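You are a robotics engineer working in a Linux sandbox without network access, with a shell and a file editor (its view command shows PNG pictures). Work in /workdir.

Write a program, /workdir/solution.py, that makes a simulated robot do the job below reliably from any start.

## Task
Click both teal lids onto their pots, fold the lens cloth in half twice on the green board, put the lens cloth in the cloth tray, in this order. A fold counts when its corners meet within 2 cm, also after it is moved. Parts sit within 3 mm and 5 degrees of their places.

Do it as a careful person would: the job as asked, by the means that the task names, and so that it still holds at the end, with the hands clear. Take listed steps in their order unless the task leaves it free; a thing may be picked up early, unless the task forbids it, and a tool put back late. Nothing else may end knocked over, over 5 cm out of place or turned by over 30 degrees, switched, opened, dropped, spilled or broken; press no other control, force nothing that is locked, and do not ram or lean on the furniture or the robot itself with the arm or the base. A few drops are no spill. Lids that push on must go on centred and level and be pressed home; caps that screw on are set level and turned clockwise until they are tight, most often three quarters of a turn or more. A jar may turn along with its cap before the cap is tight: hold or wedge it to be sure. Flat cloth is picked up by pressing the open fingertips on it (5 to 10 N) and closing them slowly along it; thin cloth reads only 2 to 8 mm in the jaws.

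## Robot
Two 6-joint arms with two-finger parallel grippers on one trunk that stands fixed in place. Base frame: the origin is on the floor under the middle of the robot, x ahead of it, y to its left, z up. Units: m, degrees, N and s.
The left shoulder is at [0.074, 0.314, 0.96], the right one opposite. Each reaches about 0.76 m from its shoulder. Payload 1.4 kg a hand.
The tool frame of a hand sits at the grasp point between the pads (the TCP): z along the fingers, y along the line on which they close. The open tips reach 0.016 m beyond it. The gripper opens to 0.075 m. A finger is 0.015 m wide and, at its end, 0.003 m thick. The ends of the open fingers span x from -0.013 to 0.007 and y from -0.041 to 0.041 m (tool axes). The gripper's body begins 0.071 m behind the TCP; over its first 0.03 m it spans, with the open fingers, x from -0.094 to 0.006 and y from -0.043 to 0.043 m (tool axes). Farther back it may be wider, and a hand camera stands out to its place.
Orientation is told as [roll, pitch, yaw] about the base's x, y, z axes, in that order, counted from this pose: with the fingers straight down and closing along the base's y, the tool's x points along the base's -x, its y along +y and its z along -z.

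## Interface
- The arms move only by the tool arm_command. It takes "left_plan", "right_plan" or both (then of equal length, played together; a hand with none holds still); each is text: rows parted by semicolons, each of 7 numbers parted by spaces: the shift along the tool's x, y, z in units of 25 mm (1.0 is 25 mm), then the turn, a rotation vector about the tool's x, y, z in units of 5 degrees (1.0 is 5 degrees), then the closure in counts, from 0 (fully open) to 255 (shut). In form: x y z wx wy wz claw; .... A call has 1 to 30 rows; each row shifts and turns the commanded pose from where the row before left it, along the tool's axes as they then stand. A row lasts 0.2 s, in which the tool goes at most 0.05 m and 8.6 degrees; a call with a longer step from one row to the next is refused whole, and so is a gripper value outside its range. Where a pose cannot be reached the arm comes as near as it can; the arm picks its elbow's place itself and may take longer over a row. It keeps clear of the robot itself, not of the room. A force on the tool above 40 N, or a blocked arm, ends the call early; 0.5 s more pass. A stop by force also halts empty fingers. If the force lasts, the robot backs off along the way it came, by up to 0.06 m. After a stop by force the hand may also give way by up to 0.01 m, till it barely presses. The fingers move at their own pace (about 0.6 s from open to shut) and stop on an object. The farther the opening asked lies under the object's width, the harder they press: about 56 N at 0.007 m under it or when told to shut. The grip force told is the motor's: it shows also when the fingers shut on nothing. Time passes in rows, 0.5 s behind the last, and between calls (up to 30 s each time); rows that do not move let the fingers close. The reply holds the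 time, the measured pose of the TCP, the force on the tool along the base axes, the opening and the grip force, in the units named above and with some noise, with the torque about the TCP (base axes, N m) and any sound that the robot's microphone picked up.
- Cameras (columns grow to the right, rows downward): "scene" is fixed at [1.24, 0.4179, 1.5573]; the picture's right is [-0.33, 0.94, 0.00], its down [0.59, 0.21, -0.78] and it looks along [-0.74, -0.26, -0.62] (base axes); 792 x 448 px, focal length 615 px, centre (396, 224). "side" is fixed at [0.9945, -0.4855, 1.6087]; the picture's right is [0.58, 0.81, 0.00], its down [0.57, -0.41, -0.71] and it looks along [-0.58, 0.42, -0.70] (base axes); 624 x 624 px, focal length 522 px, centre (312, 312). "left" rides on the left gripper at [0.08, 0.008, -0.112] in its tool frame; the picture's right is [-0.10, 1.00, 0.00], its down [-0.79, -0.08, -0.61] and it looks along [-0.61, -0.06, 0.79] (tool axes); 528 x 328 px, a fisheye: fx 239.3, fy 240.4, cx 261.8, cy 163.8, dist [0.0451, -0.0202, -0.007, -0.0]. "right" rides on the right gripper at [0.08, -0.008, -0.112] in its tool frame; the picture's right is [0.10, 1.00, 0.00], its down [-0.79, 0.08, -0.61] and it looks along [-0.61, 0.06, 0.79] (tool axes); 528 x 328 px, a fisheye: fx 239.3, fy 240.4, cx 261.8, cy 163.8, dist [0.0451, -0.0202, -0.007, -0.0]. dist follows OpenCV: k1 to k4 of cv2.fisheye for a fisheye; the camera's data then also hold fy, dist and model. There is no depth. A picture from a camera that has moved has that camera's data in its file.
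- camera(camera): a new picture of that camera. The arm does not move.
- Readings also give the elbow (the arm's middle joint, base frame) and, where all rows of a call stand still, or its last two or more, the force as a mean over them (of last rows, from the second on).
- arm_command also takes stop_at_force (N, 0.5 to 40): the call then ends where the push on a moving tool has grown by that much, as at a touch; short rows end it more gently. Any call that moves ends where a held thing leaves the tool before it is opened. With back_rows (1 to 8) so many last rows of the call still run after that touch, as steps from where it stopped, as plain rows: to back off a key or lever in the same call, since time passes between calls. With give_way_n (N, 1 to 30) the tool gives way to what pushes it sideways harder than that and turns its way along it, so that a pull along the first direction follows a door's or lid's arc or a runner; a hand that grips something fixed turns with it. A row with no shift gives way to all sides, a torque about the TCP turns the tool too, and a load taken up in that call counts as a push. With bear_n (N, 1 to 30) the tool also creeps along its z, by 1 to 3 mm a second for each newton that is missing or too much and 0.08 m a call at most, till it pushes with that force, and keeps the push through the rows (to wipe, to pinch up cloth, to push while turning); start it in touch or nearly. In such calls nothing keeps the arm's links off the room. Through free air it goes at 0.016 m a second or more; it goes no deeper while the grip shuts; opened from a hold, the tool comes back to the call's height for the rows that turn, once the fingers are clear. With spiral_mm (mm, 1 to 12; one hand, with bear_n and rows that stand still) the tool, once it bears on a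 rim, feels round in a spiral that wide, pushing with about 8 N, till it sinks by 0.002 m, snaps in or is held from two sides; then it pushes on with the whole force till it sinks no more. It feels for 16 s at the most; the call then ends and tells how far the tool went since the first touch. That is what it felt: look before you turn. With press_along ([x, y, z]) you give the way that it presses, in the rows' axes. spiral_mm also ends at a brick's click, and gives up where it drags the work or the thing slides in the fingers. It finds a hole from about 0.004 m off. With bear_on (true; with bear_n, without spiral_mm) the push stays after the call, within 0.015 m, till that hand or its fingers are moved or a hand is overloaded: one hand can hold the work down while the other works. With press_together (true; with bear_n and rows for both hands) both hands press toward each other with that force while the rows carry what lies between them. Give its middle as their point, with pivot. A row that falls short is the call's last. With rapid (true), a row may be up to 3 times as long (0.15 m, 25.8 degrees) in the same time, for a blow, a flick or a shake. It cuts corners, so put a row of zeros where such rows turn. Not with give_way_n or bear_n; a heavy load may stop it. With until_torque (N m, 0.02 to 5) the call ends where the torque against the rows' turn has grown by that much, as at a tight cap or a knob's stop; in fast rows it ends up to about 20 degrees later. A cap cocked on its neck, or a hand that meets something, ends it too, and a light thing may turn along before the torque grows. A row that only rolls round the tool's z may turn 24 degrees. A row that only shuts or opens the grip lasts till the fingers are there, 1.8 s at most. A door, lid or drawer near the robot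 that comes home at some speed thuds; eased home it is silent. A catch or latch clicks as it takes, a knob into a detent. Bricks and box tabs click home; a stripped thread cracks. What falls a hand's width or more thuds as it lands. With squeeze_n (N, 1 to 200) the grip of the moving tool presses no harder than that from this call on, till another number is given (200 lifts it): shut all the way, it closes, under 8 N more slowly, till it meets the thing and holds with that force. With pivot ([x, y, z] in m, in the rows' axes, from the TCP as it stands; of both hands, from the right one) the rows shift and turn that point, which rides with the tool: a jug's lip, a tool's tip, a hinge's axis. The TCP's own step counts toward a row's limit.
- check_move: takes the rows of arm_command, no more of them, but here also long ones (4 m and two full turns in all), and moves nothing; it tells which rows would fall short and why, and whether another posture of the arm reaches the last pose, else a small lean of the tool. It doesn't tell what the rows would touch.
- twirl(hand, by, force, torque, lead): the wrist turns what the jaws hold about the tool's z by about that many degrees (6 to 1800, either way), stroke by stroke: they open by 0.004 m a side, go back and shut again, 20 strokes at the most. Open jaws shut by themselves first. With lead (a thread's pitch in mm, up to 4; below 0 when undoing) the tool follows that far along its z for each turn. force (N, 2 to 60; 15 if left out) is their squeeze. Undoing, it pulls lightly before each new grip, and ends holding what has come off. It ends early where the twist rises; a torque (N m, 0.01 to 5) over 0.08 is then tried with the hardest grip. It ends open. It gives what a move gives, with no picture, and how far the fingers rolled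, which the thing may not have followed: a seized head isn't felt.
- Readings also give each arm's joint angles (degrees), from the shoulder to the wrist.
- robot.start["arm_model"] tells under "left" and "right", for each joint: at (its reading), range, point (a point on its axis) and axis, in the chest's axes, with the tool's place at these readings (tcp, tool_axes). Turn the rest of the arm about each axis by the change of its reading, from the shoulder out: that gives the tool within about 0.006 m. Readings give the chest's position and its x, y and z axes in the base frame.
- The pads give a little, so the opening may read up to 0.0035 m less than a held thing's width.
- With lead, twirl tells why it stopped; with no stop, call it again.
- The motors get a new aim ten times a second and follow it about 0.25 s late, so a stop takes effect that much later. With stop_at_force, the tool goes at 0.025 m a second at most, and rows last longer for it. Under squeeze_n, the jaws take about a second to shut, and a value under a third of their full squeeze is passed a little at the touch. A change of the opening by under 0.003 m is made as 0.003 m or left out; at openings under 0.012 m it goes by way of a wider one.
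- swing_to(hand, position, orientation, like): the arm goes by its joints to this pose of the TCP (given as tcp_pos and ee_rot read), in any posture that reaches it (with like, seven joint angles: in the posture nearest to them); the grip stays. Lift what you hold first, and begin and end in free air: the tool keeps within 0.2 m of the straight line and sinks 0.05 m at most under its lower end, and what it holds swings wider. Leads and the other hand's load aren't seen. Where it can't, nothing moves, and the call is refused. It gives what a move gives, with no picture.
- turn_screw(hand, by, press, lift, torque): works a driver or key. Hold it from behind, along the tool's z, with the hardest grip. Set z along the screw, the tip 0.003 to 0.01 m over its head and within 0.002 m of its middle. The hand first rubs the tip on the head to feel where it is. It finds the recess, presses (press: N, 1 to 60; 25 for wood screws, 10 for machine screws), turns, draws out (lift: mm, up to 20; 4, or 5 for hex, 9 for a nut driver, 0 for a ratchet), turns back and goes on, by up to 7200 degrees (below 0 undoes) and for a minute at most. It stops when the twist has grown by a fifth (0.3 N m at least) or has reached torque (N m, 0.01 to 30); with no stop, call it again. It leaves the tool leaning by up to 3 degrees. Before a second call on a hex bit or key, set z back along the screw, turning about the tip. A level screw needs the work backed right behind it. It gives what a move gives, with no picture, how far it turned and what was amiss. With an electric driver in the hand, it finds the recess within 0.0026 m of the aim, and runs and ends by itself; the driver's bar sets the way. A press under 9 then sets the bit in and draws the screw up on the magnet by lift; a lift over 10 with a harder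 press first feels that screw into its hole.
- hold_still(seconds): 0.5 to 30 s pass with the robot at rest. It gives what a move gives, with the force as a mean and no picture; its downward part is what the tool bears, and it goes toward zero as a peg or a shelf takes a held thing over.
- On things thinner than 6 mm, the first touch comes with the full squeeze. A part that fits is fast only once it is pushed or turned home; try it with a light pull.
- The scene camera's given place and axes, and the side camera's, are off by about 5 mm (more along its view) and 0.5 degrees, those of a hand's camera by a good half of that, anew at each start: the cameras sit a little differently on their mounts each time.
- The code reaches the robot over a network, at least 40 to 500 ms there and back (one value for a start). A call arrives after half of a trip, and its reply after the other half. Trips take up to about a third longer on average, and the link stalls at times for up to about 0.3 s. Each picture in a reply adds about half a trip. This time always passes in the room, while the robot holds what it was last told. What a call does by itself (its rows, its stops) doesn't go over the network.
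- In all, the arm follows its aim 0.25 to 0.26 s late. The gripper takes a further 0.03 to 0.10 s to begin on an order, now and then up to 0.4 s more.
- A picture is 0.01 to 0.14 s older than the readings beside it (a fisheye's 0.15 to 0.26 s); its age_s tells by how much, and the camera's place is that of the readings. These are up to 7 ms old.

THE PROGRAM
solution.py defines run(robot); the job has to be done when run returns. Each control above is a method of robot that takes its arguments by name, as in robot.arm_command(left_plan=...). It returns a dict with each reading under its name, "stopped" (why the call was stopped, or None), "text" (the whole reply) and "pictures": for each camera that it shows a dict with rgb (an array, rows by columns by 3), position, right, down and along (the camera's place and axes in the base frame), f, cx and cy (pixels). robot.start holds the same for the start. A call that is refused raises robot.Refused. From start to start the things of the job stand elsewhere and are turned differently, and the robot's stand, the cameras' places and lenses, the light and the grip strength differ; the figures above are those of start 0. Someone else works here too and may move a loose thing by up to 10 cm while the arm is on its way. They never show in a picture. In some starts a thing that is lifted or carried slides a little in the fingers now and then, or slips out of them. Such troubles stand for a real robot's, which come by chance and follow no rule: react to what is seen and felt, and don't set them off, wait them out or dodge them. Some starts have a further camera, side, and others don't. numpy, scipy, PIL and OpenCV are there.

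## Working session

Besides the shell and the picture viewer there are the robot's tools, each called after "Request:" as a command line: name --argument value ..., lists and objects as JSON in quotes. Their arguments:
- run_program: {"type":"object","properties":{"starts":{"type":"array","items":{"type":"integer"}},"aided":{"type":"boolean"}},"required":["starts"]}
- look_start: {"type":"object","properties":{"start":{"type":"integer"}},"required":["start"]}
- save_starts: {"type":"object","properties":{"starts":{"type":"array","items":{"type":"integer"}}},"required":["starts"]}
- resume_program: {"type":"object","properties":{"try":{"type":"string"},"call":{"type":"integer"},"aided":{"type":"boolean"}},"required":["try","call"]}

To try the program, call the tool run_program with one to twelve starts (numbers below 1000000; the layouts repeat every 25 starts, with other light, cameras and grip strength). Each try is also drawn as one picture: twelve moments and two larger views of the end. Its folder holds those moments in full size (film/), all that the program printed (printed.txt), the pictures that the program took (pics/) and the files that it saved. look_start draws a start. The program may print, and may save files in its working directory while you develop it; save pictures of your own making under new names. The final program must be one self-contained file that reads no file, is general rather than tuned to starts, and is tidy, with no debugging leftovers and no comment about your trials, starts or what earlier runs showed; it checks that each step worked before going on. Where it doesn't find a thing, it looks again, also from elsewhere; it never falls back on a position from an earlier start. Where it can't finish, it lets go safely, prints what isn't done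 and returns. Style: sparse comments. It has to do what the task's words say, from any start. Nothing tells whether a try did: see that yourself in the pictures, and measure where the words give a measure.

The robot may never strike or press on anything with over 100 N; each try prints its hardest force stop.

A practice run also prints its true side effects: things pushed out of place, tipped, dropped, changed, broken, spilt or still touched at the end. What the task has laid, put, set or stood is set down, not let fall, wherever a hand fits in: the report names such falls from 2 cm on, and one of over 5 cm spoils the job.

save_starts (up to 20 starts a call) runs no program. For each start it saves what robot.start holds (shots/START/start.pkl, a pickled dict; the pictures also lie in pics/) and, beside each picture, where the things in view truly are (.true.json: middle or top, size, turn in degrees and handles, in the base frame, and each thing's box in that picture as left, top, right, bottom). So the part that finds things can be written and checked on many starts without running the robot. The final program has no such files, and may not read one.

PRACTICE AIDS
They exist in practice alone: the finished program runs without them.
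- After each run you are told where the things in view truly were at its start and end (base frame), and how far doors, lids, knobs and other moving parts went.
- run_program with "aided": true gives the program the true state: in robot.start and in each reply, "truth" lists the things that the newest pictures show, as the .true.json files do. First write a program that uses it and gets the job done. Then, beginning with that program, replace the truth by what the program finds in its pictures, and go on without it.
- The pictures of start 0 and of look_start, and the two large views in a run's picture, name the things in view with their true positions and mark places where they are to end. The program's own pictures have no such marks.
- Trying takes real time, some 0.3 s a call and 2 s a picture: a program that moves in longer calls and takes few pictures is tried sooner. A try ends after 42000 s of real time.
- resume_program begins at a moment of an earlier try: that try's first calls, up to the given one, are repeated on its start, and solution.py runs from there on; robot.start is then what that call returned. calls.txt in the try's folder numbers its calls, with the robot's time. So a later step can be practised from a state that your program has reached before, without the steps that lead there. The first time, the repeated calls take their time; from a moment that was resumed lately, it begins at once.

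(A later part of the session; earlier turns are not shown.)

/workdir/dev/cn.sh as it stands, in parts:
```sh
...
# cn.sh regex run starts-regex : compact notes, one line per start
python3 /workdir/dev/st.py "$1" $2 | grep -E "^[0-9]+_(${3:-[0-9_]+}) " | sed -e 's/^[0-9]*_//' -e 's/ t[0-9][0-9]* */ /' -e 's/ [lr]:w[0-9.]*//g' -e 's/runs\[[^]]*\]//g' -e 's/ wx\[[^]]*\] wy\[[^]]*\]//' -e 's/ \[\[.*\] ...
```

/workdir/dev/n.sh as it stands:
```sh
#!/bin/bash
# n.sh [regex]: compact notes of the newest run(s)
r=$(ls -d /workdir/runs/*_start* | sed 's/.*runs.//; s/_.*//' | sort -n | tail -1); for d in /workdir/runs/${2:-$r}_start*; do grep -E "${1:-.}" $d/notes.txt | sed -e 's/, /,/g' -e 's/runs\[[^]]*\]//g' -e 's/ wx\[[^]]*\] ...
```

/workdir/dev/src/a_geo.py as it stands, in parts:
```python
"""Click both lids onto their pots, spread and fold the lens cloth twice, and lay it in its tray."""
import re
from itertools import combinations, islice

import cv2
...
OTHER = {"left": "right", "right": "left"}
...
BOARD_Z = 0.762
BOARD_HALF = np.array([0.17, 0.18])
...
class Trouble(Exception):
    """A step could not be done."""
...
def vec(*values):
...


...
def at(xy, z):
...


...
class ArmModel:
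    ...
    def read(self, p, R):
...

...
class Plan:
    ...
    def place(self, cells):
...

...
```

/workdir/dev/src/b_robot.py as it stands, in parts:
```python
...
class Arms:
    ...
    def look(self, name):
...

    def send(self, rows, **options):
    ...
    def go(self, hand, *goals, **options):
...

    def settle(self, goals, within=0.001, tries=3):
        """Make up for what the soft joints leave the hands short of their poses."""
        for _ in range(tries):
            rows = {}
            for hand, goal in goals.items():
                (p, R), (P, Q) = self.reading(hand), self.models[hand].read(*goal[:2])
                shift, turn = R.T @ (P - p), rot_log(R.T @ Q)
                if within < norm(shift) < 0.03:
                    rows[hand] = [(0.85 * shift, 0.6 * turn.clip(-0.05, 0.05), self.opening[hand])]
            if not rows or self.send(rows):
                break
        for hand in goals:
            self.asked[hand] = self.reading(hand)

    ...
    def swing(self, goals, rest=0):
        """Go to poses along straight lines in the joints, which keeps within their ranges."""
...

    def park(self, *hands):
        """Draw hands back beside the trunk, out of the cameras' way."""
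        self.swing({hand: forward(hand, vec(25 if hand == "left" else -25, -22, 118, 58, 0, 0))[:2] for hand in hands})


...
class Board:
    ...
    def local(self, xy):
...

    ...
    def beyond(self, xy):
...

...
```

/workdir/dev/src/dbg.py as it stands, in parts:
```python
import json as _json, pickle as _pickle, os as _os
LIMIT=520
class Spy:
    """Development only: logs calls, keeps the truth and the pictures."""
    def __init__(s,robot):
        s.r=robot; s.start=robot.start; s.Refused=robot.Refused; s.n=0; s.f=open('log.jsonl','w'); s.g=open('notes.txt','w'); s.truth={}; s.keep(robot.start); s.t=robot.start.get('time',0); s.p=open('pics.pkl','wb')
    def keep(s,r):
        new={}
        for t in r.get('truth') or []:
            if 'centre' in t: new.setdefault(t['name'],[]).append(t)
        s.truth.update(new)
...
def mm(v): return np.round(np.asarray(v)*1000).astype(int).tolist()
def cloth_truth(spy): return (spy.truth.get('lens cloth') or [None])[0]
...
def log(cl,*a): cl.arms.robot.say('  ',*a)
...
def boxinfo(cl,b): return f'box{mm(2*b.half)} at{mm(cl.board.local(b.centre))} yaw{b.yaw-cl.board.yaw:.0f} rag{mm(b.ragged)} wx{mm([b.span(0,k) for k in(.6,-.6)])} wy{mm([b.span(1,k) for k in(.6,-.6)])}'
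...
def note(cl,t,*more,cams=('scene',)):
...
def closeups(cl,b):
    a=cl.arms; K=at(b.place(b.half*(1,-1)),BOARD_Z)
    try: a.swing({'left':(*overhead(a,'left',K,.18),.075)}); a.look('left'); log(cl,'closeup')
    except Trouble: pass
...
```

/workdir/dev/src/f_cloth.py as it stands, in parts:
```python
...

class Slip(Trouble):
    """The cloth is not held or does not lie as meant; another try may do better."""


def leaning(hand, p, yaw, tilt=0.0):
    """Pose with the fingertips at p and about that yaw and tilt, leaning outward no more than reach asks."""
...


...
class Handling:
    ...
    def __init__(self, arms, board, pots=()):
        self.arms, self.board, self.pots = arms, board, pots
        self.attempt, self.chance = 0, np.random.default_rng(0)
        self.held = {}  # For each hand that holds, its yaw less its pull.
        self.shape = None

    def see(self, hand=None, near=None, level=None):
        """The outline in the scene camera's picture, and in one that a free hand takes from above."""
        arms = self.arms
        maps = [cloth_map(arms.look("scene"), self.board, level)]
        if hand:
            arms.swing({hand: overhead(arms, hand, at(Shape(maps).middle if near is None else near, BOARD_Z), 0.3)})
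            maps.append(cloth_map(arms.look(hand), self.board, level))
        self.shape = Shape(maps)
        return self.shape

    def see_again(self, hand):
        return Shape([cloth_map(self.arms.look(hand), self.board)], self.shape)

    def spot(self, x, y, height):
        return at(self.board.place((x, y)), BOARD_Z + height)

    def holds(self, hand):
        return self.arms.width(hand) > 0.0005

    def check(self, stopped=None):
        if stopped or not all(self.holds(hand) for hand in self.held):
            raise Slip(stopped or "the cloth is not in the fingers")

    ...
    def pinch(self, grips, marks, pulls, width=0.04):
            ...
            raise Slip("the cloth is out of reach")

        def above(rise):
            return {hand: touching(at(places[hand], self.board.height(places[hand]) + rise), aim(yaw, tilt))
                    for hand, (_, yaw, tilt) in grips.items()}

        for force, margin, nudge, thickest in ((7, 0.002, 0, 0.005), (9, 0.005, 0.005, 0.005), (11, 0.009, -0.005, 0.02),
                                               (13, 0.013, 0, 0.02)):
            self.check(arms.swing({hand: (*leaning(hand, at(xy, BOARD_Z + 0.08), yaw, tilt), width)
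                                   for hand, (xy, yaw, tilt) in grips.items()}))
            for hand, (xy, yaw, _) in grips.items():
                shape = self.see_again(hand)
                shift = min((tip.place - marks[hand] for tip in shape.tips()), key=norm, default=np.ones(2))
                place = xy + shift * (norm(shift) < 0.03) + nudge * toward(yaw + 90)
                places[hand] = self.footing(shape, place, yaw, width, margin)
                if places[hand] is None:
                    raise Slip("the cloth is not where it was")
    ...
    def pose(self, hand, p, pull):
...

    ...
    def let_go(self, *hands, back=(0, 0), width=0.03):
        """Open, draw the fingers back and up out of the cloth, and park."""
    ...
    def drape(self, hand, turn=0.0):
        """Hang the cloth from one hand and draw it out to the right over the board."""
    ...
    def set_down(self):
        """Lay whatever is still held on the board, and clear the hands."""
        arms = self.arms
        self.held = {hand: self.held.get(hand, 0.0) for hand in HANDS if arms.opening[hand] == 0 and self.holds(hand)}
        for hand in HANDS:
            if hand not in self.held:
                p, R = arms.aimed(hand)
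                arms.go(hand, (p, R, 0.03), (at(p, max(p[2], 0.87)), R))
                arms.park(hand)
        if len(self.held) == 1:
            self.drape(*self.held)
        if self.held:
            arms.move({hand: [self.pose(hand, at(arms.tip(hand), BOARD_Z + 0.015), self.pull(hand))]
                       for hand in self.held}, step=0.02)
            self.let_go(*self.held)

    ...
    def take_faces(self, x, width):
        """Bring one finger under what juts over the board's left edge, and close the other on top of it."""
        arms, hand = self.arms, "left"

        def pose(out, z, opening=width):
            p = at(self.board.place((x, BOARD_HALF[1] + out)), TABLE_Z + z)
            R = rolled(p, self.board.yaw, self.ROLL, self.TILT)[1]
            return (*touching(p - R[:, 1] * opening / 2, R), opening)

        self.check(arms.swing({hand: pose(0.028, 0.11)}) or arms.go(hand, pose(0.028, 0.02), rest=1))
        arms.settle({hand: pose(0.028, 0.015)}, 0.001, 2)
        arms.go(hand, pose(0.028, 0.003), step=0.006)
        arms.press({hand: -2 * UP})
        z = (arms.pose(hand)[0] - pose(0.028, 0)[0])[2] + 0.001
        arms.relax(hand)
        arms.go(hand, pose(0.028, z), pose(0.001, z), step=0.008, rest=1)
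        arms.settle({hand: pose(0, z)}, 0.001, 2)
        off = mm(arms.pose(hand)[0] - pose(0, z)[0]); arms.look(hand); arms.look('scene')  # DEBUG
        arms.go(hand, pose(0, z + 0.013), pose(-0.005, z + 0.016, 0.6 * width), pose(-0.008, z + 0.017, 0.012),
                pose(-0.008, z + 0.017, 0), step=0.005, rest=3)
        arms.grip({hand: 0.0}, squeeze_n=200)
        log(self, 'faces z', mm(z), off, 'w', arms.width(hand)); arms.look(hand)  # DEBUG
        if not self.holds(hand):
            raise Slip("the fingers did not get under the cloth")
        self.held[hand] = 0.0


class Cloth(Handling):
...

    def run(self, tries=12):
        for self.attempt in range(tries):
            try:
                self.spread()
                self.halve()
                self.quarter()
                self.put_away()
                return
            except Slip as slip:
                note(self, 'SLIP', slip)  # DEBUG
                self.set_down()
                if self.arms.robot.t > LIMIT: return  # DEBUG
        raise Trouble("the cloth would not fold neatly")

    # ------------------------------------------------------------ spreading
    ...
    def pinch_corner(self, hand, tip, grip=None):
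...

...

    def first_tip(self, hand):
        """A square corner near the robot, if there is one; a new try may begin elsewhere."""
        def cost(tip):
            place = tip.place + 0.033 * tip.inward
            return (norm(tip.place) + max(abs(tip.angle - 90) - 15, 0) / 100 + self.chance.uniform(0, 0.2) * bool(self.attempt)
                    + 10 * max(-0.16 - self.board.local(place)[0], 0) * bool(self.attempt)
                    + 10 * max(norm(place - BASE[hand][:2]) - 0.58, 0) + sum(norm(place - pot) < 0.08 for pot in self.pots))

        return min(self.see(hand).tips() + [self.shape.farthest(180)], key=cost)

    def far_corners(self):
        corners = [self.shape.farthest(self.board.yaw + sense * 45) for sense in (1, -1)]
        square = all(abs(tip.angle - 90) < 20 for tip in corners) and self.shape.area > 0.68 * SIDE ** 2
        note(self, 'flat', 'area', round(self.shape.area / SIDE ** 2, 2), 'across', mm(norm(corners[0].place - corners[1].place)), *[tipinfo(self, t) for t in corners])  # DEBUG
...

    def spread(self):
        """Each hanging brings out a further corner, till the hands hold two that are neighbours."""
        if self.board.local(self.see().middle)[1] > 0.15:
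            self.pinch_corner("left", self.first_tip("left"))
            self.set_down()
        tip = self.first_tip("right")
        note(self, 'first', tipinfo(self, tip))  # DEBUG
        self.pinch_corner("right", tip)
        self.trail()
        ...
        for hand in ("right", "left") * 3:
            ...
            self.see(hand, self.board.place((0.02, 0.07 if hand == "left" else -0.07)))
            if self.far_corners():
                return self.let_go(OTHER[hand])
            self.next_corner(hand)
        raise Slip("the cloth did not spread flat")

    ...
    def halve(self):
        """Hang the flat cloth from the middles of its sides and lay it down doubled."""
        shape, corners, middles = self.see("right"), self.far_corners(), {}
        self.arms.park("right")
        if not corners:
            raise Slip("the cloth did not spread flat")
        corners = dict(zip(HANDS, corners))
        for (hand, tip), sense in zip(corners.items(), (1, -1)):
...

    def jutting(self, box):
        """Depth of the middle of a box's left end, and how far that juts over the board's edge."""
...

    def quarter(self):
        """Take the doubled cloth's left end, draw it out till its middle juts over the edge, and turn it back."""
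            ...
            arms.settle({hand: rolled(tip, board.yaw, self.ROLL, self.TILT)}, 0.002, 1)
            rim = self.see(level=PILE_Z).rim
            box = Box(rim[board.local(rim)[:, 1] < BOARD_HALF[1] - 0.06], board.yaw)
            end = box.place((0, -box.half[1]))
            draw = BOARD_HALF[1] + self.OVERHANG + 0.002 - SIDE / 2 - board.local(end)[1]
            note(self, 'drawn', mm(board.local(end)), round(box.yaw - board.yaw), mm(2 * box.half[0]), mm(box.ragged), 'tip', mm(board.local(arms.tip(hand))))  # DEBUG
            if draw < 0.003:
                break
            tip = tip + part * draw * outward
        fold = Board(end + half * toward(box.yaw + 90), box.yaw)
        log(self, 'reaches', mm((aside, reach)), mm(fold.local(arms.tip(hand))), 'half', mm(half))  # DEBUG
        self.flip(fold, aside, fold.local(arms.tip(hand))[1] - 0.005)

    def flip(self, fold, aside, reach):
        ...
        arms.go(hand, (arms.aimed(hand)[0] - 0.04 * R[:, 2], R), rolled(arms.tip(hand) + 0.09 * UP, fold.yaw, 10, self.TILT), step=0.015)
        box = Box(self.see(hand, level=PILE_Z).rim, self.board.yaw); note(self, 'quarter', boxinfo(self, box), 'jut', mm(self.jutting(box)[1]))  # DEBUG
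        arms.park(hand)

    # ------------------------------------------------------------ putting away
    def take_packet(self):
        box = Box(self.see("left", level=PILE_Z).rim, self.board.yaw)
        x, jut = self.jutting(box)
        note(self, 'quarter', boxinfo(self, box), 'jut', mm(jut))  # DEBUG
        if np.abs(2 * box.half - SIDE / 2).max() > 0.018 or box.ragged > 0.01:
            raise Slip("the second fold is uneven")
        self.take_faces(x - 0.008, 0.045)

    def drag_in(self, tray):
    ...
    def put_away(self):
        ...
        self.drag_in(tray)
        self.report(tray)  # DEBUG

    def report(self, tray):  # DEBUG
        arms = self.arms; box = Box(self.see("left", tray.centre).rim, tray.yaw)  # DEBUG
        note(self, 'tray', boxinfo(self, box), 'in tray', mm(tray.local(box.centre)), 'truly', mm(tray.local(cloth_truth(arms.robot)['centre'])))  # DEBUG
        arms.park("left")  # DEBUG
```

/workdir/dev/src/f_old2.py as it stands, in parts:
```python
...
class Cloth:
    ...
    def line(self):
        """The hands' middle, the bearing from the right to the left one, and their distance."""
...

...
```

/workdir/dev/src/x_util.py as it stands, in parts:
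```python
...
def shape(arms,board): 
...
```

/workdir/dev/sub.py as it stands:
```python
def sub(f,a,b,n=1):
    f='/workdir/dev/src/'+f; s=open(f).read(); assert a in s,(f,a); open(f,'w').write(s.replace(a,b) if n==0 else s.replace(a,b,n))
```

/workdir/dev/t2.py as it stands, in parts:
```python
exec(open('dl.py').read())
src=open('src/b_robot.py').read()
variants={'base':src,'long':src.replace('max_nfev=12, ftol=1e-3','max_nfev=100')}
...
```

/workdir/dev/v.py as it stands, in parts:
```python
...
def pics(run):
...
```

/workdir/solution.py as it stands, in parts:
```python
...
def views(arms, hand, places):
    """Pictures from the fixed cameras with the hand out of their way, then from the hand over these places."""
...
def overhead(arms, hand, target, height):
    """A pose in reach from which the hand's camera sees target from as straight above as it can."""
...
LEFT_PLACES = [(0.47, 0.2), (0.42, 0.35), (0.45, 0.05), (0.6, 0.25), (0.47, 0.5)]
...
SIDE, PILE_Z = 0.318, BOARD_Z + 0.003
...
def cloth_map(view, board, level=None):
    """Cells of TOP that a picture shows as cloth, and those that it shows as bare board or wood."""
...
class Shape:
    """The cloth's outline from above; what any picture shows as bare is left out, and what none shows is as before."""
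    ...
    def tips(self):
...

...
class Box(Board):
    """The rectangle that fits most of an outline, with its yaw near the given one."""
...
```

View /workdir/dev/s1.png

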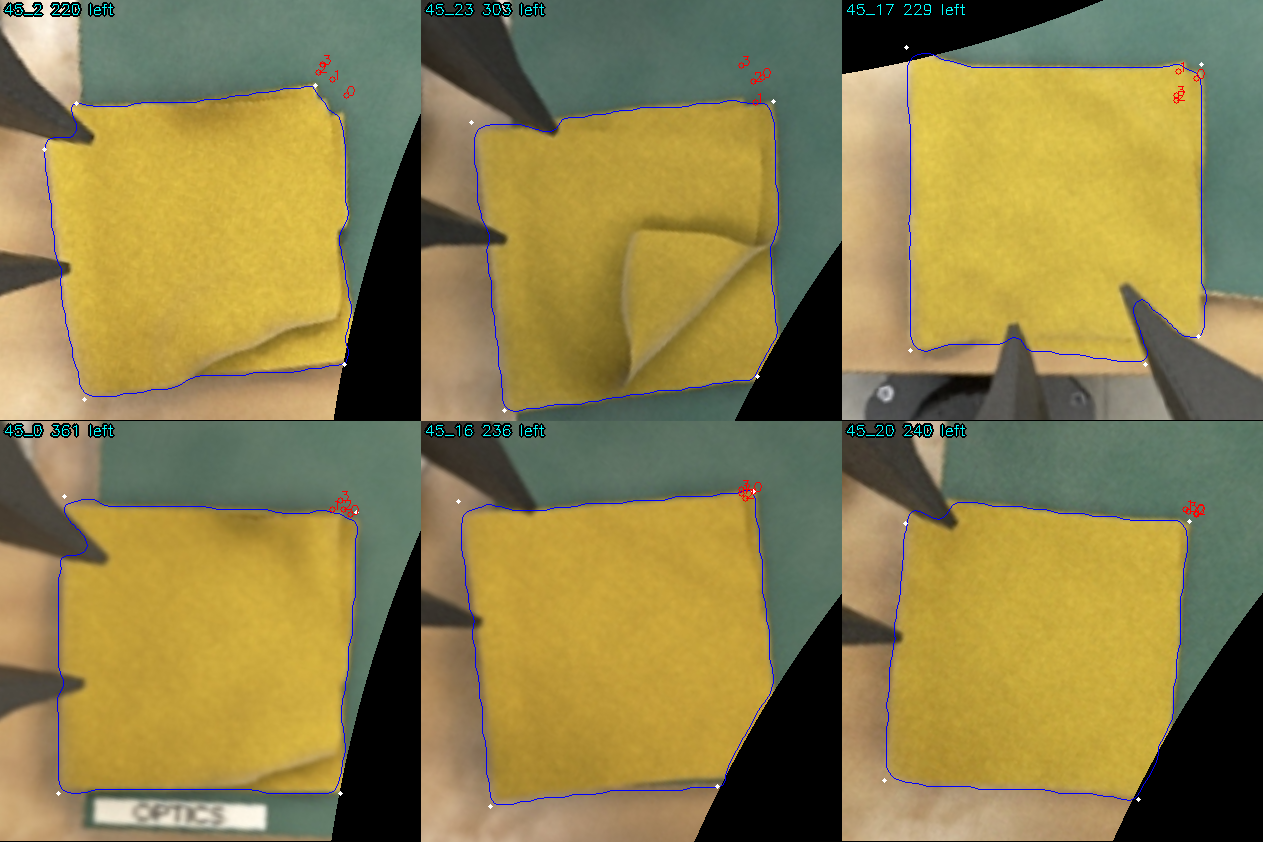

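```bash
cd /workdir/dev; for s in 0 7 21; do echo == $s; sed -n '/lids \[/,$p' /workdir/runs/145_start$s/notes.txt | grep -vE 'hung|half|layed|faces|drawn|reaches|laid|quarter|hang|tray' | sed -e 's/, /,/g' -e 's/runs\[[^]]*\]//g' -e 's/ t[0-9]* */ /' -e 's/ [lr]:w[0-9.]*//g' -e 's/ off \[[^]]*\]//' -e 's/stretch \[.*,\([0-9]*\)\]/stretch \1/' -e '/triangle/s/ \[\[.*//' | cut -c1-170 | head -34; done
```

```text
== 0
[53] lids [([552,239,797],0),([550,319,797],0)]
[59] first tip[-130,-227] a88  c3:7 [[85,-268],[40,-359],[10,-349],[-125,-223]] open 0.3 top 46
[70] pinch r yaw -105 tilt 0.0 shift [2,-1] w 0.0018
[78] trail tip[-13,37] a89  c1:3 dist372 [[-56,-141],[-14,34],[-73,-128],[-46,-354]] open 0.43 top 47
[91] pinch l yaw -61 tilt 12.5 shift [-2,-1] w 0.0018
[97] stretch 389
[115] flat area 0.49 across 187 tip[-75,82] a160  c1:95 tip[39,-67] a87  c2:2 [[23,-72],[-148,142],[40,-65],[-177,-250]] open 0.44 top 26
[116] triangle right tip[39,-67] a87  c2:2 dist271
[126] pinch r yaw 127 tilt 0.0 shift [-3,1] w 0.0077
[138] pinch r yaw 127 tilt 0.0 shift [-12,3] w 0.002
[142] stretch 263
[156] flat area 0.89 across 298 tip[103,144] a87  c0:3 tip[113,-154] a76  c3:8 [[105,142],[-176,131],[-149,-151],[105,-155]] open 0.82 top 29
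[157] triangle left tip[103,144] a87  c0:3 dist385
[167] pinch l yaw -87 tilt 37.5 shift [0,-3] w 0.0016
[172] stretch 393
[190] flat area 0.43 across 282 tip[-153,137] a53  c0:9 tip[16,-89] a80  c3:2 [[-162,135],[-39,-76],[-131,-225],[17,-87]] open 0.4 top 28
[191] triangle right tip[16,-89] a80  c3:2 dist268
[202] pinch r yaw 122 tilt 0.0 shift [-2,2] w 0.0016
[206] stretch 266
[220] flat area 0.91 across 300 tip[95,151] a97  c1:6 tip[126,-147] a88  c2:4 [[-162,155],[89,152],[123,-145],[-138,-146]] open 0.84 top 27
[221] triangle left tip[95,151] a97  c1:6 dist378
[231] pinch l yaw -9 tilt 17.5 shift [-2,4] w 0.002
[235] stretch 391
[247] flat area 0.56 across 268 tip[-138,136] a93  c1:14 tip[42,-62] a88  c2:2 [[-21,-66],[-151,142],[42,-60],[-173,-256]] open 0.53 top 25
[248] triangle right tip[42,-62] a88  c2:2 dist266
[260] pinch r yaw 129 tilt 0.0 shift [-1,0] w 0.0016
[264] stretch 260
[278] flat area 0.88 across 322 tip[73,178] a91  c0:2 tip[97,-143] a83  c3:8 [[71,180],[-157,154],[-157,-146],[95,-135]] open 0.82 top 17
[286] flat area 0.85 across 323 tip[73,179] a94  c0:2 tip[97,-143] a81  c3:8 [[71,180],[-143,146],[-156,-154],[95,-135]] open 0.82 top 19
[303] pinch l yaw -88 tilt 0.0 shift [4,-2] w 0.002
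[303] pinch r yaw 92 tilt 0.0 shift [-1,10] w 0.0016
== 7
[52] lids [([590,200,797],0),([591,120,797],0)]
[58] first tip[-154,-211] a84  c3:1 [[37,-213],[21,-320],[-27,-383],[-153,-212]] open 0.31 top 50
[70] pinch r yaw -116 tilt 0.0 shift [1,-1] w 0.0017
[78] trail tip[-9,67] a70  c1:19 dist336 [[-42,-60],[2,52],[-74,-57],[-75,-274]] open 0.33 top 49
[87] trail tip[-37,68] a141  c1:50 dist328 [[-15,-10],[7,43],[-54,-87],[-80,-263]] open 0.43 top 33
[99] pinch l yaw -35 tilt 40.0 shift [0,0] w 0.002
[103] stretch 320
[115] flat area 0.53 across 297 tip[-139,215] a109  c1:15 tip[44,-18] a89  c2:4 [[-44,74],[-125,220],[47,-16],[-210,-108]] open 0.52 top 37
[116] triangle right tip[44,-18] a89  c2:4 dist275
[127] pinch r yaw 27 tilt 20.0 shift [13,5] w 0.002
[131] stretch 270
[143] flat area 0.73 across 302 tip[3,199] a103  c0:9 tip[66,-96] a103  c3:2 [[12,197],[-97,116],[-160,-138],[65,-96]] open 0.7 top 25
[144] triangle left tip[3,199] a103  c0:9 dist377
[155] pinch l yaw -78 tilt 35.0 shift [3,-1] w 0.0
[169] pinch l yaw -78 tilt 35.0 shift [2,-2] w 0.0017
[175] stretch 392
[187] flat area 0.47 across 270 tip[-145,188] a66  c0:16 tip[20,-27] a92  c3:2 [[-156,199],[-72,-10],[-206,-204],[19,-25]] open 0.46 top 42
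[188] triangle right tip[20,-27] a92  c3:2 dist268
[198] pinch r yaw 25 tilt 15.0 shift [8,5] w 0.0
[212] pinch r yaw 25 tilt 15.0 shift [3,9] w 0.002
[215] stretch 235
[227] flat area 0.88 across 310 tip[72,120] a135  c1:22 tip[65,-190] a112  c2:5 [[-151,151],[83,100],[61,-192],[-160,-130]] open 0.84 top 28
[228] SLIP no further corner is in reach [[-151,151],[83,100],[61,-192],[-160,-130]] open 0.84 top 28
== 21
[95] lids [([588,144,797],0),([596,65,797],0)]
[101] first tip[-108,-261] a91  c3:10 [[94,-308],[55,-382],[-11,-384],[-101,-254]] open 0.29 top 50
[112] pinch r yaw -125 tilt 0.0 shift [-4,0] w 0.0011
[120] trail tip[-25,73] a69  c1:21 dist321 [[-73,-18],[-18,54],[-32,-3],[-36,-241]] open 0.29 top 41
[131] pinch l yaw -57 tilt 40.0 shift [3,-2] w 0.0022
[138] stretch 351
[150] flat area 0.55 across 247 tip[-100,175] a146  c1:40 tip[68,-7] a87  c2:2 [[-4,53],[-138,187],[70,-8],[-166,-160]] open 0.49 top 34
[163] SLIP no further corner is in reach [[-4,53],[-138,187],[70,-8],[-166,-160]] open 0.49 top 34
[178] first tip[-164,-7] a86  c0:33 [[-137,-25],[-90,-113],[-64,52],[2,73]] open 0.31 top 39
[189] pinch r yaw -62 tilt 0.0 shift [8,-8] w 0.0086
[201] pinch r yaw -62 tilt 0.0 shift [15,10] w 0.0015
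[209] trail tip[-48,25] a109  c2:50 dist266 [[-48,-228],[-3,-184],[-71,-19],[-88,-55]] open 0.27 top 56
[218] trail tip[-11,71] a87  c2:2 dist313 [[-54,-225],[-64,-59],[-12,72],[-72,-31]] open 0.31 top 56
[227] trail tip[-118,82] a62  c2:4 dist330 [[-80,-249],[-20,-125],[-115,85],[-123,-23]] open 0.32 top 32
[238] pinch l yaw -21 tilt 27.5 shift [12,5] w 0.002
[242] stretch 326
[254] flat area 0.45 across 230 tip[-128,149] a145  c2:57 tip[17,-30] a89  c1:3 [[-192,-142],[19,-32],[-175,180],[-127,75]] open 0.4 top 27
[257] triangle right tip[17,-30] a89  c1:3 dist256
[267] pinch r yaw 121 tilt 0.0 shift [-2,-1] w 0.0
[279] pinch r yaw 121 tilt 0.0 shift [-9,-2] w 0.0
[290] pinch r yaw 121 tilt 0.0 shift [-8,0] w 0.002
[294] stretch 253
[306] flat area 0.66 across 303 tip[-33,141] a111  c3:12 tip[71,-143] a93  c0:6 [[76,-140],[-142,-147],[-187,142],[-21,143]] open 0.64 top 22
[307] triangle left tip[-33,141] a111  c3:12 dist301
[317] pinch l yaw -63 tilt 30.0 shift [23,-8] w 0.0022
[326] stretch 373
[338] flat area 0.44 across 208 tip[-105,151] a149  c3:49 tip[22,-13] a89  c0:5 [[27,-11],[-139,-166],[-6,-18],[-151,168]] open 0.39 top 37
[339] triangle right tip[22,-13] a89  c0:5 dist246
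[350] pinch r yaw 40 tilt 2.5 shift [10,5] w 0.0022
[353] stretch 227
[365] flat area 0.83 across 296 tip[79,133] a75  c2:2 tip[53,-162] a125  c1:11 [[-151,-117],[46,-153],[78,134],[-212,106]] open 0.79 top 19
[366] SLIP no further corner is in reach [[-151,-117],[46,-153],[78,134],[-212,106]] open 0.79 top 19
```

```bash
cd /workdir/dev; W=.46 python3 v.py top 4 330 145_0:156,220,278 145_7:143,227 145_21:306,365 145_15:170 145_17:163 145_2:154 145_16:158 145_20:173
```

```text
(no output)
```

View /workdir/dev/s1.png

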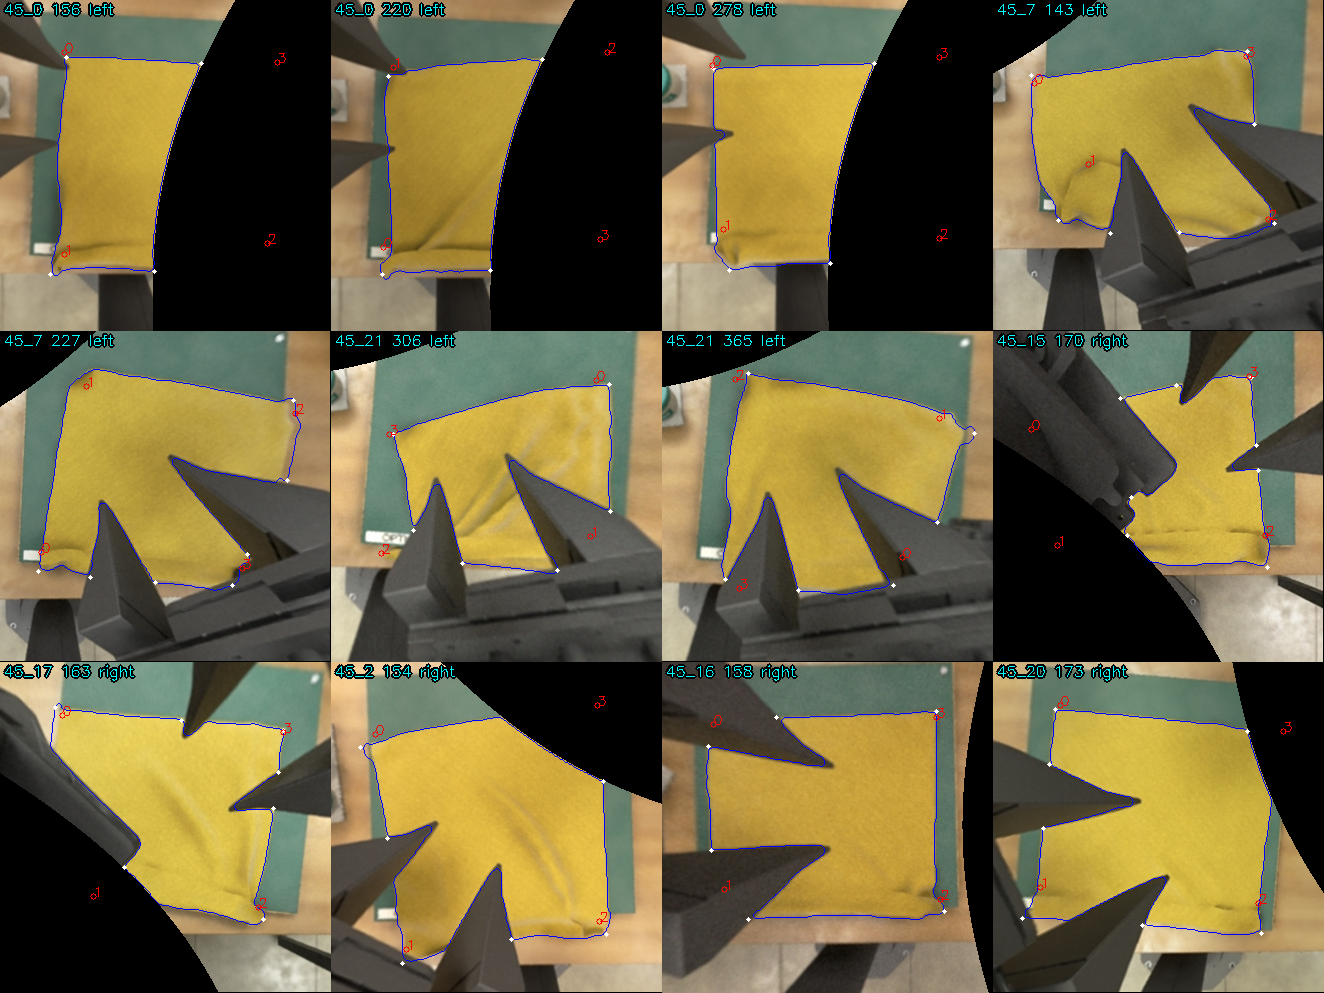

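```bash
cd /workdir/dev; W=.32 python3 v.py top 3 330 145_17:271 145_20:278 145_2:260 145_23:346 145_16:277 145_0:402
```

```text
(no output)
```

View /workdir/dev/s1.png

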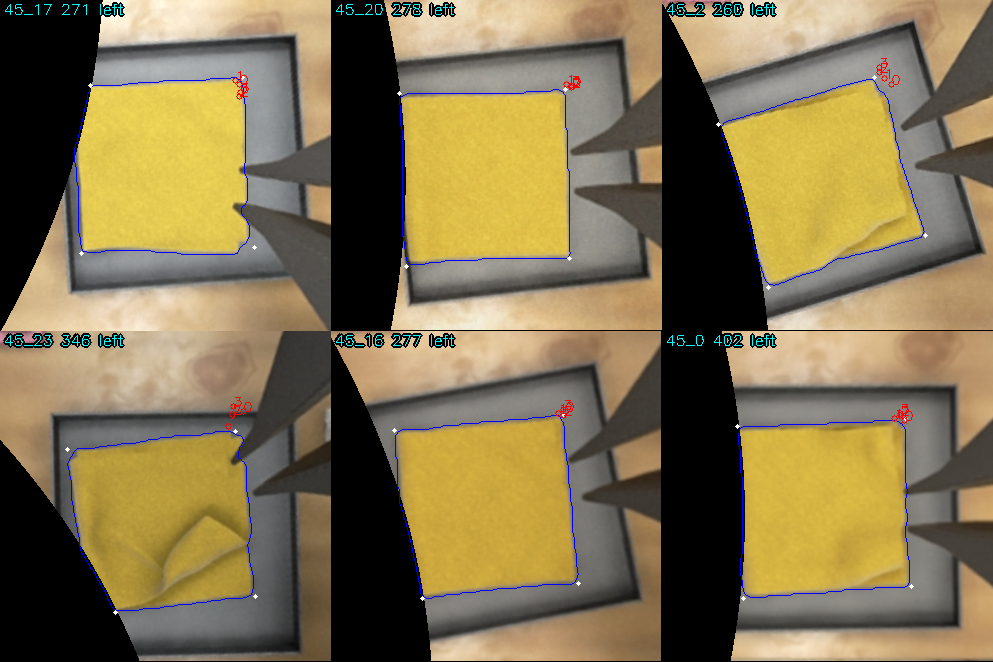

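```bash
cd /workdir/dev; cp src/f_cloth.py src/f_old10.py; python3 - <<'E'
from sub import sub
import re
s=open('src/f_cloth.py').read()
s=s.replace('''class Slip(Trouble):
    """The cloth is not held or does not lie as meant; another try may do better."""


''','''RIGHT_PLACES = [(0.45, -0.35), (0.5, -0.1), (0.42, -0.55), (0.62, -0.35)]


''').replace('raise Slip(','raise Trouble(')
open('src/f_cloth.py','w').write(s)
f='f_cloth.py'
sub(f,'''        if hand:
            arms.swing({hand: overhead(arms, hand, at(Shape(maps).middle if near is None else near, BOARD_Z), 0.3)})
            maps.append(cloth_map(arms.look(hand), self.board, level))
        self.shape = Shape(maps)
        return self.shape
''','''        if hand:
            arms.reach({hand: overhead(arms, hand, at(Shape(maps).middle if near is None else near, BOARD_Z), 0.35)})
            self.view = arms.look(hand)
            maps.append(cloth_map(self.view, self.board, level))
        self.shape = Shape(maps)
        return self.shape

    def locate(self):
        for hand, places in (("right", RIGHT_PLACES), ("left", LEFT_PLACES)):
            for view in views(self.arms, hand, places):
                with suppress(Trouble):
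                    return Shape([cloth_map(view, self.board)]).middle
            self.arms.park(hand)
        raise Trouble("the cloth could not be found")
''')
sub(f,"        self.shape = None\n","        self.shape = self.view = None\n")
sub(f,"self.check(arms.swing({hand: (*leaning(hand, at(xy, BOARD_Z + 0.08), yaw, tilt), width)","self.check(arms.reach({hand: (*leaning(hand, at(xy, BOARD_Z + 0.08), yaw, tilt), width)")
sub(f,'''        if len(self.held) == 1:
            self.drape(*self.held)
''','''        for hand in self.held:
            tip = arms.tip(hand)
            if len(self.held) == 1 and (tip[2] > BOARD_Z + 0.05 or self.board.local(tip)[1] > BOARD_HALF[1] + 0.01):
                self.drape(hand)
''')
sub(f,'''        arms.go(hand, pose(0.028, z), pose(0.001, z), step=0.008, rest=1)
        arms.settle({hand: pose(0, z)}, 0.001, 2)
''','''        for z in z + vec(0.0005, 0.0025, 0.0045):
            if not arms.go(hand, pose(0.028, z), pose(0.001, z), step=0.008, rest=1, stop_at_force=12):
                break
        else:
            raise Trouble("the way under the cloth is barred")
        arms.settle({hand: pose(0, z)}, 0.001, 2, stop_at_force=12)
''')
sub(f,'''    def run(self, tries=12):
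        for self.attempt in range(tries):
            try:
                self.spread()
                self.halve()
                self.quarter()
                self.put_away()
                return
            except Slip as slip:
                note(self, 'SLIP', slip)  # DEBUG
                self.set_down()
                if self.arms.robot.t > LIMIT: return  # DEBUG
        raise Trouble("the cloth would not fold neatly")
''','''    def run(self, tries=20):
        for self.attempt in range(tries):
            near = self.locate()
            try:
                self.spread(near)
                self.halve()
                self.quarter()
                if AGAIN.pop() == 'board': raise Trouble('again')  # DEBUG
                self.put_away()
                if AGAIN.pop() == 'tray': raise Trouble('again')  # DEBUG
                return
            except Trouble as trouble:
                note(self, 'SLIP', trouble)  # DEBUG
                print(f"Beginning the cloth anew: {trouble}.")
                self.set_down()
                if self.arms.robot.t > LIMIT: return  # DEBUG
        raise Trouble("the cloth would not fold neatly")
''')
sub(f,'def first_tip(self, hand):','def first_tip(self, hand, near):')
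sub(f,'self.see(hand).tips()','self.see(hand, near).tips()')
sub(f,"self.shape.area > 0.68 * SIDE ** 2","self.shape.area > 0.78 * SIDE ** 2")
sub(f,'''    def spread(self):''','''    def spread(self, near):''')
sub(f,'''        if self.board.local(self.see().middle)[1] > 0.15:
            self.pinch_corner("left", self.first_tip("left"))
            self.set_down()
        tip = self.first_tip("right")
''','''        if self.board.local(near)[1] > 0.15:
            self.arms.park("right")
            self.pinch_corner("left", self.first_tip("left", near))
            self.check(self.drape("left"))
            self.let_go("left")
            near = self.locate()
        self.arms.park("left")
        tip = self.first_tip("right", near)
''')
sub(f,'''            if self.far_corners():
                return self.let_go(OTHER[hand])
''','''            if self.far_corners():
                self.arms.park(hand)
                return self.let_go(OTHER[hand])
''')
sub(f,'''        self.arms.park("right")
        if not corners:
''','''        self.arms.park("right")
        log(self, 'spreadbox', boxinfo(self, Box(shape.rim, self.board.yaw)))  # DEBUG
        if not corners:
''')
sub(f,'''            rim = self.see(level=PILE_Z).rim
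            box = Box(rim[board.local(rim)[:, 1] < BOARD_HALF[1] - 0.06], board.yaw)
''','''            rim = self.see("right" if part == 1 else None, board.place((lane - aside, 0.1)), PILE_Z).rim
            box = Box(rim[board.local(rim)[:, 1] < BOARD_HALF[1] - 0.04], board.yaw)
''')
sub(f,'''            if draw < 0.003:
                break
            tip = tip + part * draw * outward
''','''            if draw < 0.003 and part == 1:
                break
            tip = tip + part * max(draw, 0) * outward
        arms.park("right")
''')
sub(f,'''        self.flip(fold, aside, fold.local(arms.tip(hand))[1] - 0.005)
''','''        self.flip(fold, *fold.local(arms.tip(hand)) - (0, 0.005))
''')
sub(f,'''        box = Box(self.see(hand, level=PILE_Z).rim, self.board.yaw); note(self, 'quarter', boxinfo(self, box), 'jut', mm(self.jutting(box)[1]))  # DEBUG
        arms.park(hand)
''','''        box = Box(self.see(hand, fold.place((0, -SIDE / 4)), PILE_Z).rim, self.board.yaw)
        note(self, 'quarter', boxinfo(self, box), 'jut', mm(self.jutting(box)[1])); closeups(self, box)  # DEBUG
        if np.abs(2 * box.half - SIDE / 2).max() > 0.018 or box.ragged > 0.01:
            raise Trouble("the second fold is uneven")
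''')
sub(f,'''        box = Box(self.see("left", level=PILE_Z).rim, self.board.yaw)
        x, jut = self.jutting(box)
        note(self, 'quarter', boxinfo(self, box), 'jut', mm(jut))  # DEBUG
        if np.abs(2 * box.half - SIDE / 2).max() > 0.018 or box.ragged > 0.01:
            raise Trouble("the second fold is uneven")
        self.take_faces(x - 0.008, 0.045)
''','''        box = Box(self.see("left", level=PILE_Z).rim, self.board.yaw)
        self.take_faces(self.jutting(box)[0] - 0.008, 0.045)
''')
sub(f,'''        self.report(tray)  # DEBUG

    def report(self, tray):  # DEBUG
        arms = self.arms; box = Box(self.see("left", tray.centre).rim, tray.yaw)  # DEBUG
        note(self, 'tray', boxinfo(self, box), 'in tray', mm(tray.local(box.centre)), 'truly', mm(tray.local(cloth_truth(arms.robot)['centre'])))  # DEBUG
        arms.park("left")  # DEBUG
''','''        box = Box(self.see("left", tray.place((0, 0.01)), tray.floor + 0.006).rim, tray.yaw)
        note(self, 'tray', boxinfo(self, box), 'in tray', mm(tray.local(box.centre)), 'out', mm(tray.beyond(self.shape.rim).max())); closeups(self, box)  # DEBUG
        arms.park("left")
        if tray.beyond(self.shape.rim).max() > 0.005:
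            raise Trouble("the cloth is not wholly in the tray")
        if np.abs(2 * box.half - SIDE / 2).max() > 0.02 or box.ragged > 0.01:
            raise Trouble("the folds came undone")
''')
f='b_robot.py'
sub(f,"def settle(self, goals, within=0.001, tries=3):","def settle(self, goals, within=0.001, tries=3, **options):")
sub(f,"if not rows or self.send(rows):","if not rows or self.send(rows, **options):")
sub(f,'''    def park(self, *hands):''','''    def reach(self, goals):
        """Swing empty hands to poses, by way of their parking places if something is in the way."""
        if not self.swing(goals):
            return None
        self.park(*goals)
        return self.swing(goals)

    def park(self, *hands):''')
sub('a_geo.py',"import re\n","import re\nfrom contextlib import suppress\n")
sub('dbg.py',"LIMIT=520\n","""LIMIT=520
class _Again:
    where=None; left=0; k=0
    def pop(s):
        import inspect; line=inspect.stack()[1].code_context; line=line[0] if line else open('solution.py').read().split('\\n')[inspect.stack()[1].lineno-1]
        if s.left and repr(s.where) in line: s.left-=1; return s.where
AGAIN=_Again()
""")
sub('dbg.py',"try: a.swing({'left':(*overhead(a,'left',K,.18),.075)})","try: a.reach({'left':(*overhead(a,'left',K+vec(-.02,.02,0),.2),.075)})")
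s=open('src/f_cloth.py').read()
s=s.replace("if AGAIN.pop() == 'board': raise Trouble('again')","again('board')").replace("if AGAIN.pop() == 'tray': raise Trouble('again')","again('tray')")
open('src/f_cloth.py','w').write(s)
s=open('src/dbg.py').read()
s=re.sub(r"class _Again:.*?AGAIN=_Again\(\)\n","AGAIN=[]\ndef again(where):\n    if AGAIN and AGAIN[0]==where: AGAIN.pop(0); raise Trouble('again')\n",s,flags=re.S)
open('src/dbg.py','w').write(s)
E
grep -n "Slip" src/*.py | grep -v old | head; ./x 'reheld(cl); LIMIT=0; guarded(lambda:(cl.quarter(),cl.put_away(),cl.run()))' g_u.py
```

```text
src/g_s.py:67:    if not corners: raise Slip("the cloth did not spread flat")
src/g_var.py:21:    except Slip as e: note(cl,'SLIP',e)
built
```

Request:
resume_program --try "145_start2" --call 179 --aided true

```text
start 2: the program ran to its end; ended at 656 s after 207 calls; force stops 0; side effects: none; picture: runs/146_start2/film.png
truly, at the start (base frame, m): lens pad holder middle [0.572, 0.31, 0.774], turned 7.0 degrees; teal lid middle [0.448, 0.355, 0.756], turned -97.0 degrees; teal lid middle [0.429, 0.282, 0.756], turned -96.0 degrees; lens cloth middle [0.476, -0.309, 0.769], its own corners [[0.568, -0.243, 0.757], [0.55, -0.348, 0.751], [0.53, -0.355, 0.769], [0.346, -0.274, 0.753]], 29% lying open; green board top [0.541, 0.052, 0.762], turned -89.0 degrees; cloth tray top [0.47, 0.565, 0.754], turned -73.0 degrees; cloth tray middle [0.47, 0.565, 0.76], turned -73.0 degrees; green board middle [0.541, 0.052, 0.756], turned -89.0 degrees
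truly, at the end (base frame, m): lens pad holder middle [0.572, 0.31, 0.774], turned 7.0 degrees; teal lid middle [0.612, 0.315, 0.797], turned -119.0 degrees; teal lid middle [0.532, 0.305, 0.797], turned -77.0 degrees; lens cloth middle [0.379, 0.06, 0.771], its own corners [[0.383, 0.176, 0.763], [0.345, -0.014, 0.763], [0.436, -0.028, 0.768], [0.345, 0.175, 0.751]], 31% lying open; green board top [0.54, 0.051, 0.762], turned -88.0 degrees; cloth tray top [0.47, 0.565, 0.754], turned -73.0 degrees; antistatic bag middle [0.38, -0.56, 0.761], turned -100.0 degrees; cloth tray middle [0.47, 0.565, 0.76], turned -73.0 degrees; grey instrument box middle [0.215, -0.725, 0.845], turned -86.0 degrees; antistatic bag middle [0.55, -0.535, 0.77], turned -78.0 degrees; stubby power driver middle [0.493, -0.675, 0.772], turned -28.0 degrees; capacitor middle [0.664, -0.379, 0.77], turned -82.0 degrees; relay middle [0.649, -0.296, 0.765], turned -82.0 degrees
Beginning the cloth anew: no further corner is in reach.
```

```bash
cd /workdir/dev; C=200 ./n.sh
```

```text
[6] half box[155,316] at[-101,31] yaw1 rag5 jut 9 pairs [-8,-5,-6] [2,-5,9] span 313 open 0.5 top 16
[21] faces z 4 [1,1,0] w 0.0018
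[26] drawn [-100,-42] 1 152 4 tip [-88,269] [[-51,274],[-44,273],[-26,-30],[-22,-29]] open 0.5 top 30 l:w0.0018
[33] drawn [-98,29] 4 156 2 tip [-86,338] [[-49,341],[-42,340],[-26,39],[-22,40]] open 0.5 top 31 l:w0.0018
[39] drawn [-98,35] 4 156 2 tip [-86,344] [[-49,347],[-41,344],[-27,45],[-22,46]] open 0.49 top 33 l:w0.0018
[40] reaches [24,142] [34,150] half 158
[45] laid off [0,-1] reach 145 roll -25 GAP 28 rel[[-3,0],[2,-2],[-2,2],[3,0]] open 0.26 top 31 l:w0.0018
[52] quarter box[158,159] at[-100,116] yaw3 rag4 jut 15 GAP 12 rel[[-2,-7],[5,2],[-4,4],[1,1]] open 0.26 top 24
[56] closeup
[78] faces z 4 [1,2,-1] w 0.0024
[83] hang GAP 11 rel[[-2,-2,6],[5,0,-3],[-3,1,-3],[1,0,-1]] open 0.23 top 44 l:w0.0024
[85] hang GAP 6 rel[[-1,-3,2],[2,1,1],[-3,2,-1],[2,0,-1]] open 0.24 top 44 l:w0.0024
[87] hang GAP 6 rel[[-2,-3,2],[1,2,1],[-2,2,-2],[2,0,-1]] open 0.24 top 27 l:w0.0024
[89] laid [0,76] GAP 5 rel[[-2,-2],[1,1],[-2,2],[2,-1]] open 0.24 top 27 l:w0.0024
[96] tray box[156,158] at[-62,535] yaw12 rag2 in tray [-1,19] out -15 GAP 7 rel[[-2,-3],[1,2],[-2,2],[2,-1]] open 0.26 top 15
[100] closeup
[120] pinch l yaw 105 tilt 0.0 shift [-2,6] off [5,0,9] w 0.0024
[134] first tip[-93,75] a108  c0:59 [[-68,21],[-1,67],[-65,-88],[-70,-91]] open 0.24 top 55
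[146] pinch r yaw -10 tilt 32.5 shift [5,6] off [0,0,8] w 0.0021
[154] trail tip[-20,-90] a132  c3:9 dist245 [[6,-113],[-86,-286],[-129,-272],[-18,-81]] open 0.3 top 51 r:w0.0021
[163] trail tip[-25,-92] a129  c3:6 dist244 [[-9,-119],[-34,-296],[-113,-280],[-30,-88]] open 0.27 top 54 r:w0.0021
[172] trail tip[14,-92] a101  c0:45 dist249 [[-20,-121],[-81,-280],[-127,-265],[-43,-92]] open 0.3 top 50 r:w0.0021
[183] pinch l yaw -85 tilt 37.5 shift [-4,-2] off [1,-1,7] w 0.0028
[188] stretch [208,221,232,240,245]
[191] hung span 245 241 [[165,142],[161,-63],[166,-78],[149,135]] open 0.16 top 339 r:w0.0021 l:w0.0024
[200] flat area 0.22 across 302 tip[-119,133] a124  c0:29 tip[-169,-165] a99  c1:108 [[-147,130],[-197,-61],[-107,-76],[-189,135]] open 0.29 top 34 l:w0.0024
[201] SLIP no further corner is in reach [[-147,130],[-197,-61],[-107,-76],[-189,135]] open 0.29 top 34 l:w0.0024
```

```bash
cd /workdir/dev; sed -n '/^\[315\]/,$p' /workdir/runs/145_start12/notes.txt | sed -e 's/, /,/g' -e 's/runs\[[^]]*\]//g' -e 's/ t[0-9]* */ /' -e 's/ [lr]:w[0-9.]*//g' -e 's/ off \[[^]]*\]//' -e 's/stretch \[.*,\([0-9]*\)\]/stretch \1/' -e '/triangle/s/ \[\[.*//' | cut -c1-170; python3 - <<'E'
exec(open('v.py').read().split("if __name__")[0])
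print([(n,c) for n,c,v in pics('145_start12') if n>290 and c=='scene'])
E
```

```text
[315] hung span 238 235 [[93,-92],[145,119],[175,119],[175,-129]] open 0.16 top 345
[324] flat area 0.64 across 296 tip[48,146] a76  c1:4 tip[29,-150] a100  c0:16 [[25,-134],[48,141],[-158,119],[-125,-142]] open 0.66 top 31
[325] triangle right tip[29,-150] a100  c0:16 dist331
[338] pinch r yaw 73 tilt 0.0 shift [1,5] w 0.002
[345] stretch 367
[348] hung span 367 361 [[134,-235],[145,-36],[159,155],[120,5]] open 0.15 top 257
[357] flat area 0.42 across 362 tip[-151,157] a83  c2:24 tip[-122,-204] a134  c0:65 [[-172,-245],[0,-3],[-166,175],[-32,21]] open 0.41 top 25
[358] triangle left tip[-1,0] a85  c1:3 dist260
[371] pinch l yaw -34 tilt 25.0 shift [2,-2] w 0.002
[374] stretch 231
[377] hung span 231 227 [[173,-149],[177,126],[141,139],[151,-122]] open 0.15 top 326
[387] flat area 0.66 across 300 tip[44,183] a99  c2:3 tip[78,-116] a88  c3:3 [[-161,-154],[-157,124],[47,183],[81,-115]] open 0.71 top 33
[388] triangle right tip[78,-116] a88  c3:3 dist329
[400] pinch r yaw 72 tilt 17.5 shift [2,4] w 0.002
[407] stretch 362
[410] hung span 362 357 [[71,1],[167,163],[180,-21],[137,-217]] open 0.3 top 259
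[419] flat area 0.53 across 322 tip[13,5] a90  c2:2 tip[-192,-243] a54  c3:30 [[-103,20],[-173,168],[15,3],[-166,-227]] open 0.52 top 27
[420] triangle left tip[13,5] a90  c2:2 dist269
[431] pinch l yaw -45 tilt 25.0 shift [6,-6] w 0.0
[443] pinch l yaw -45 tilt 25.0 shift [0,-8] w 0.0
[455] pinch l yaw -45 tilt 25.0 shift [-1,-10] w 0.002
[456] SLIP the cloth did not spread flat [[-104,19],[-173,167],[-3,-25],[-161,-225]] open 0.51 top 32
[(315, 'scene'), (320, 'scene'), (348, 'scene'), (353, 'scene'), (377, 'scene'), (382, 'scene'), (410, 'scene'), (415, 'scene'), (456, 'scene')]
```

```bash
cd /workdir/dev; W=.55 python3 v.py crop 4 330 145_12:315,320,348,353,377,382,410,415
```

```text
(no output)
```

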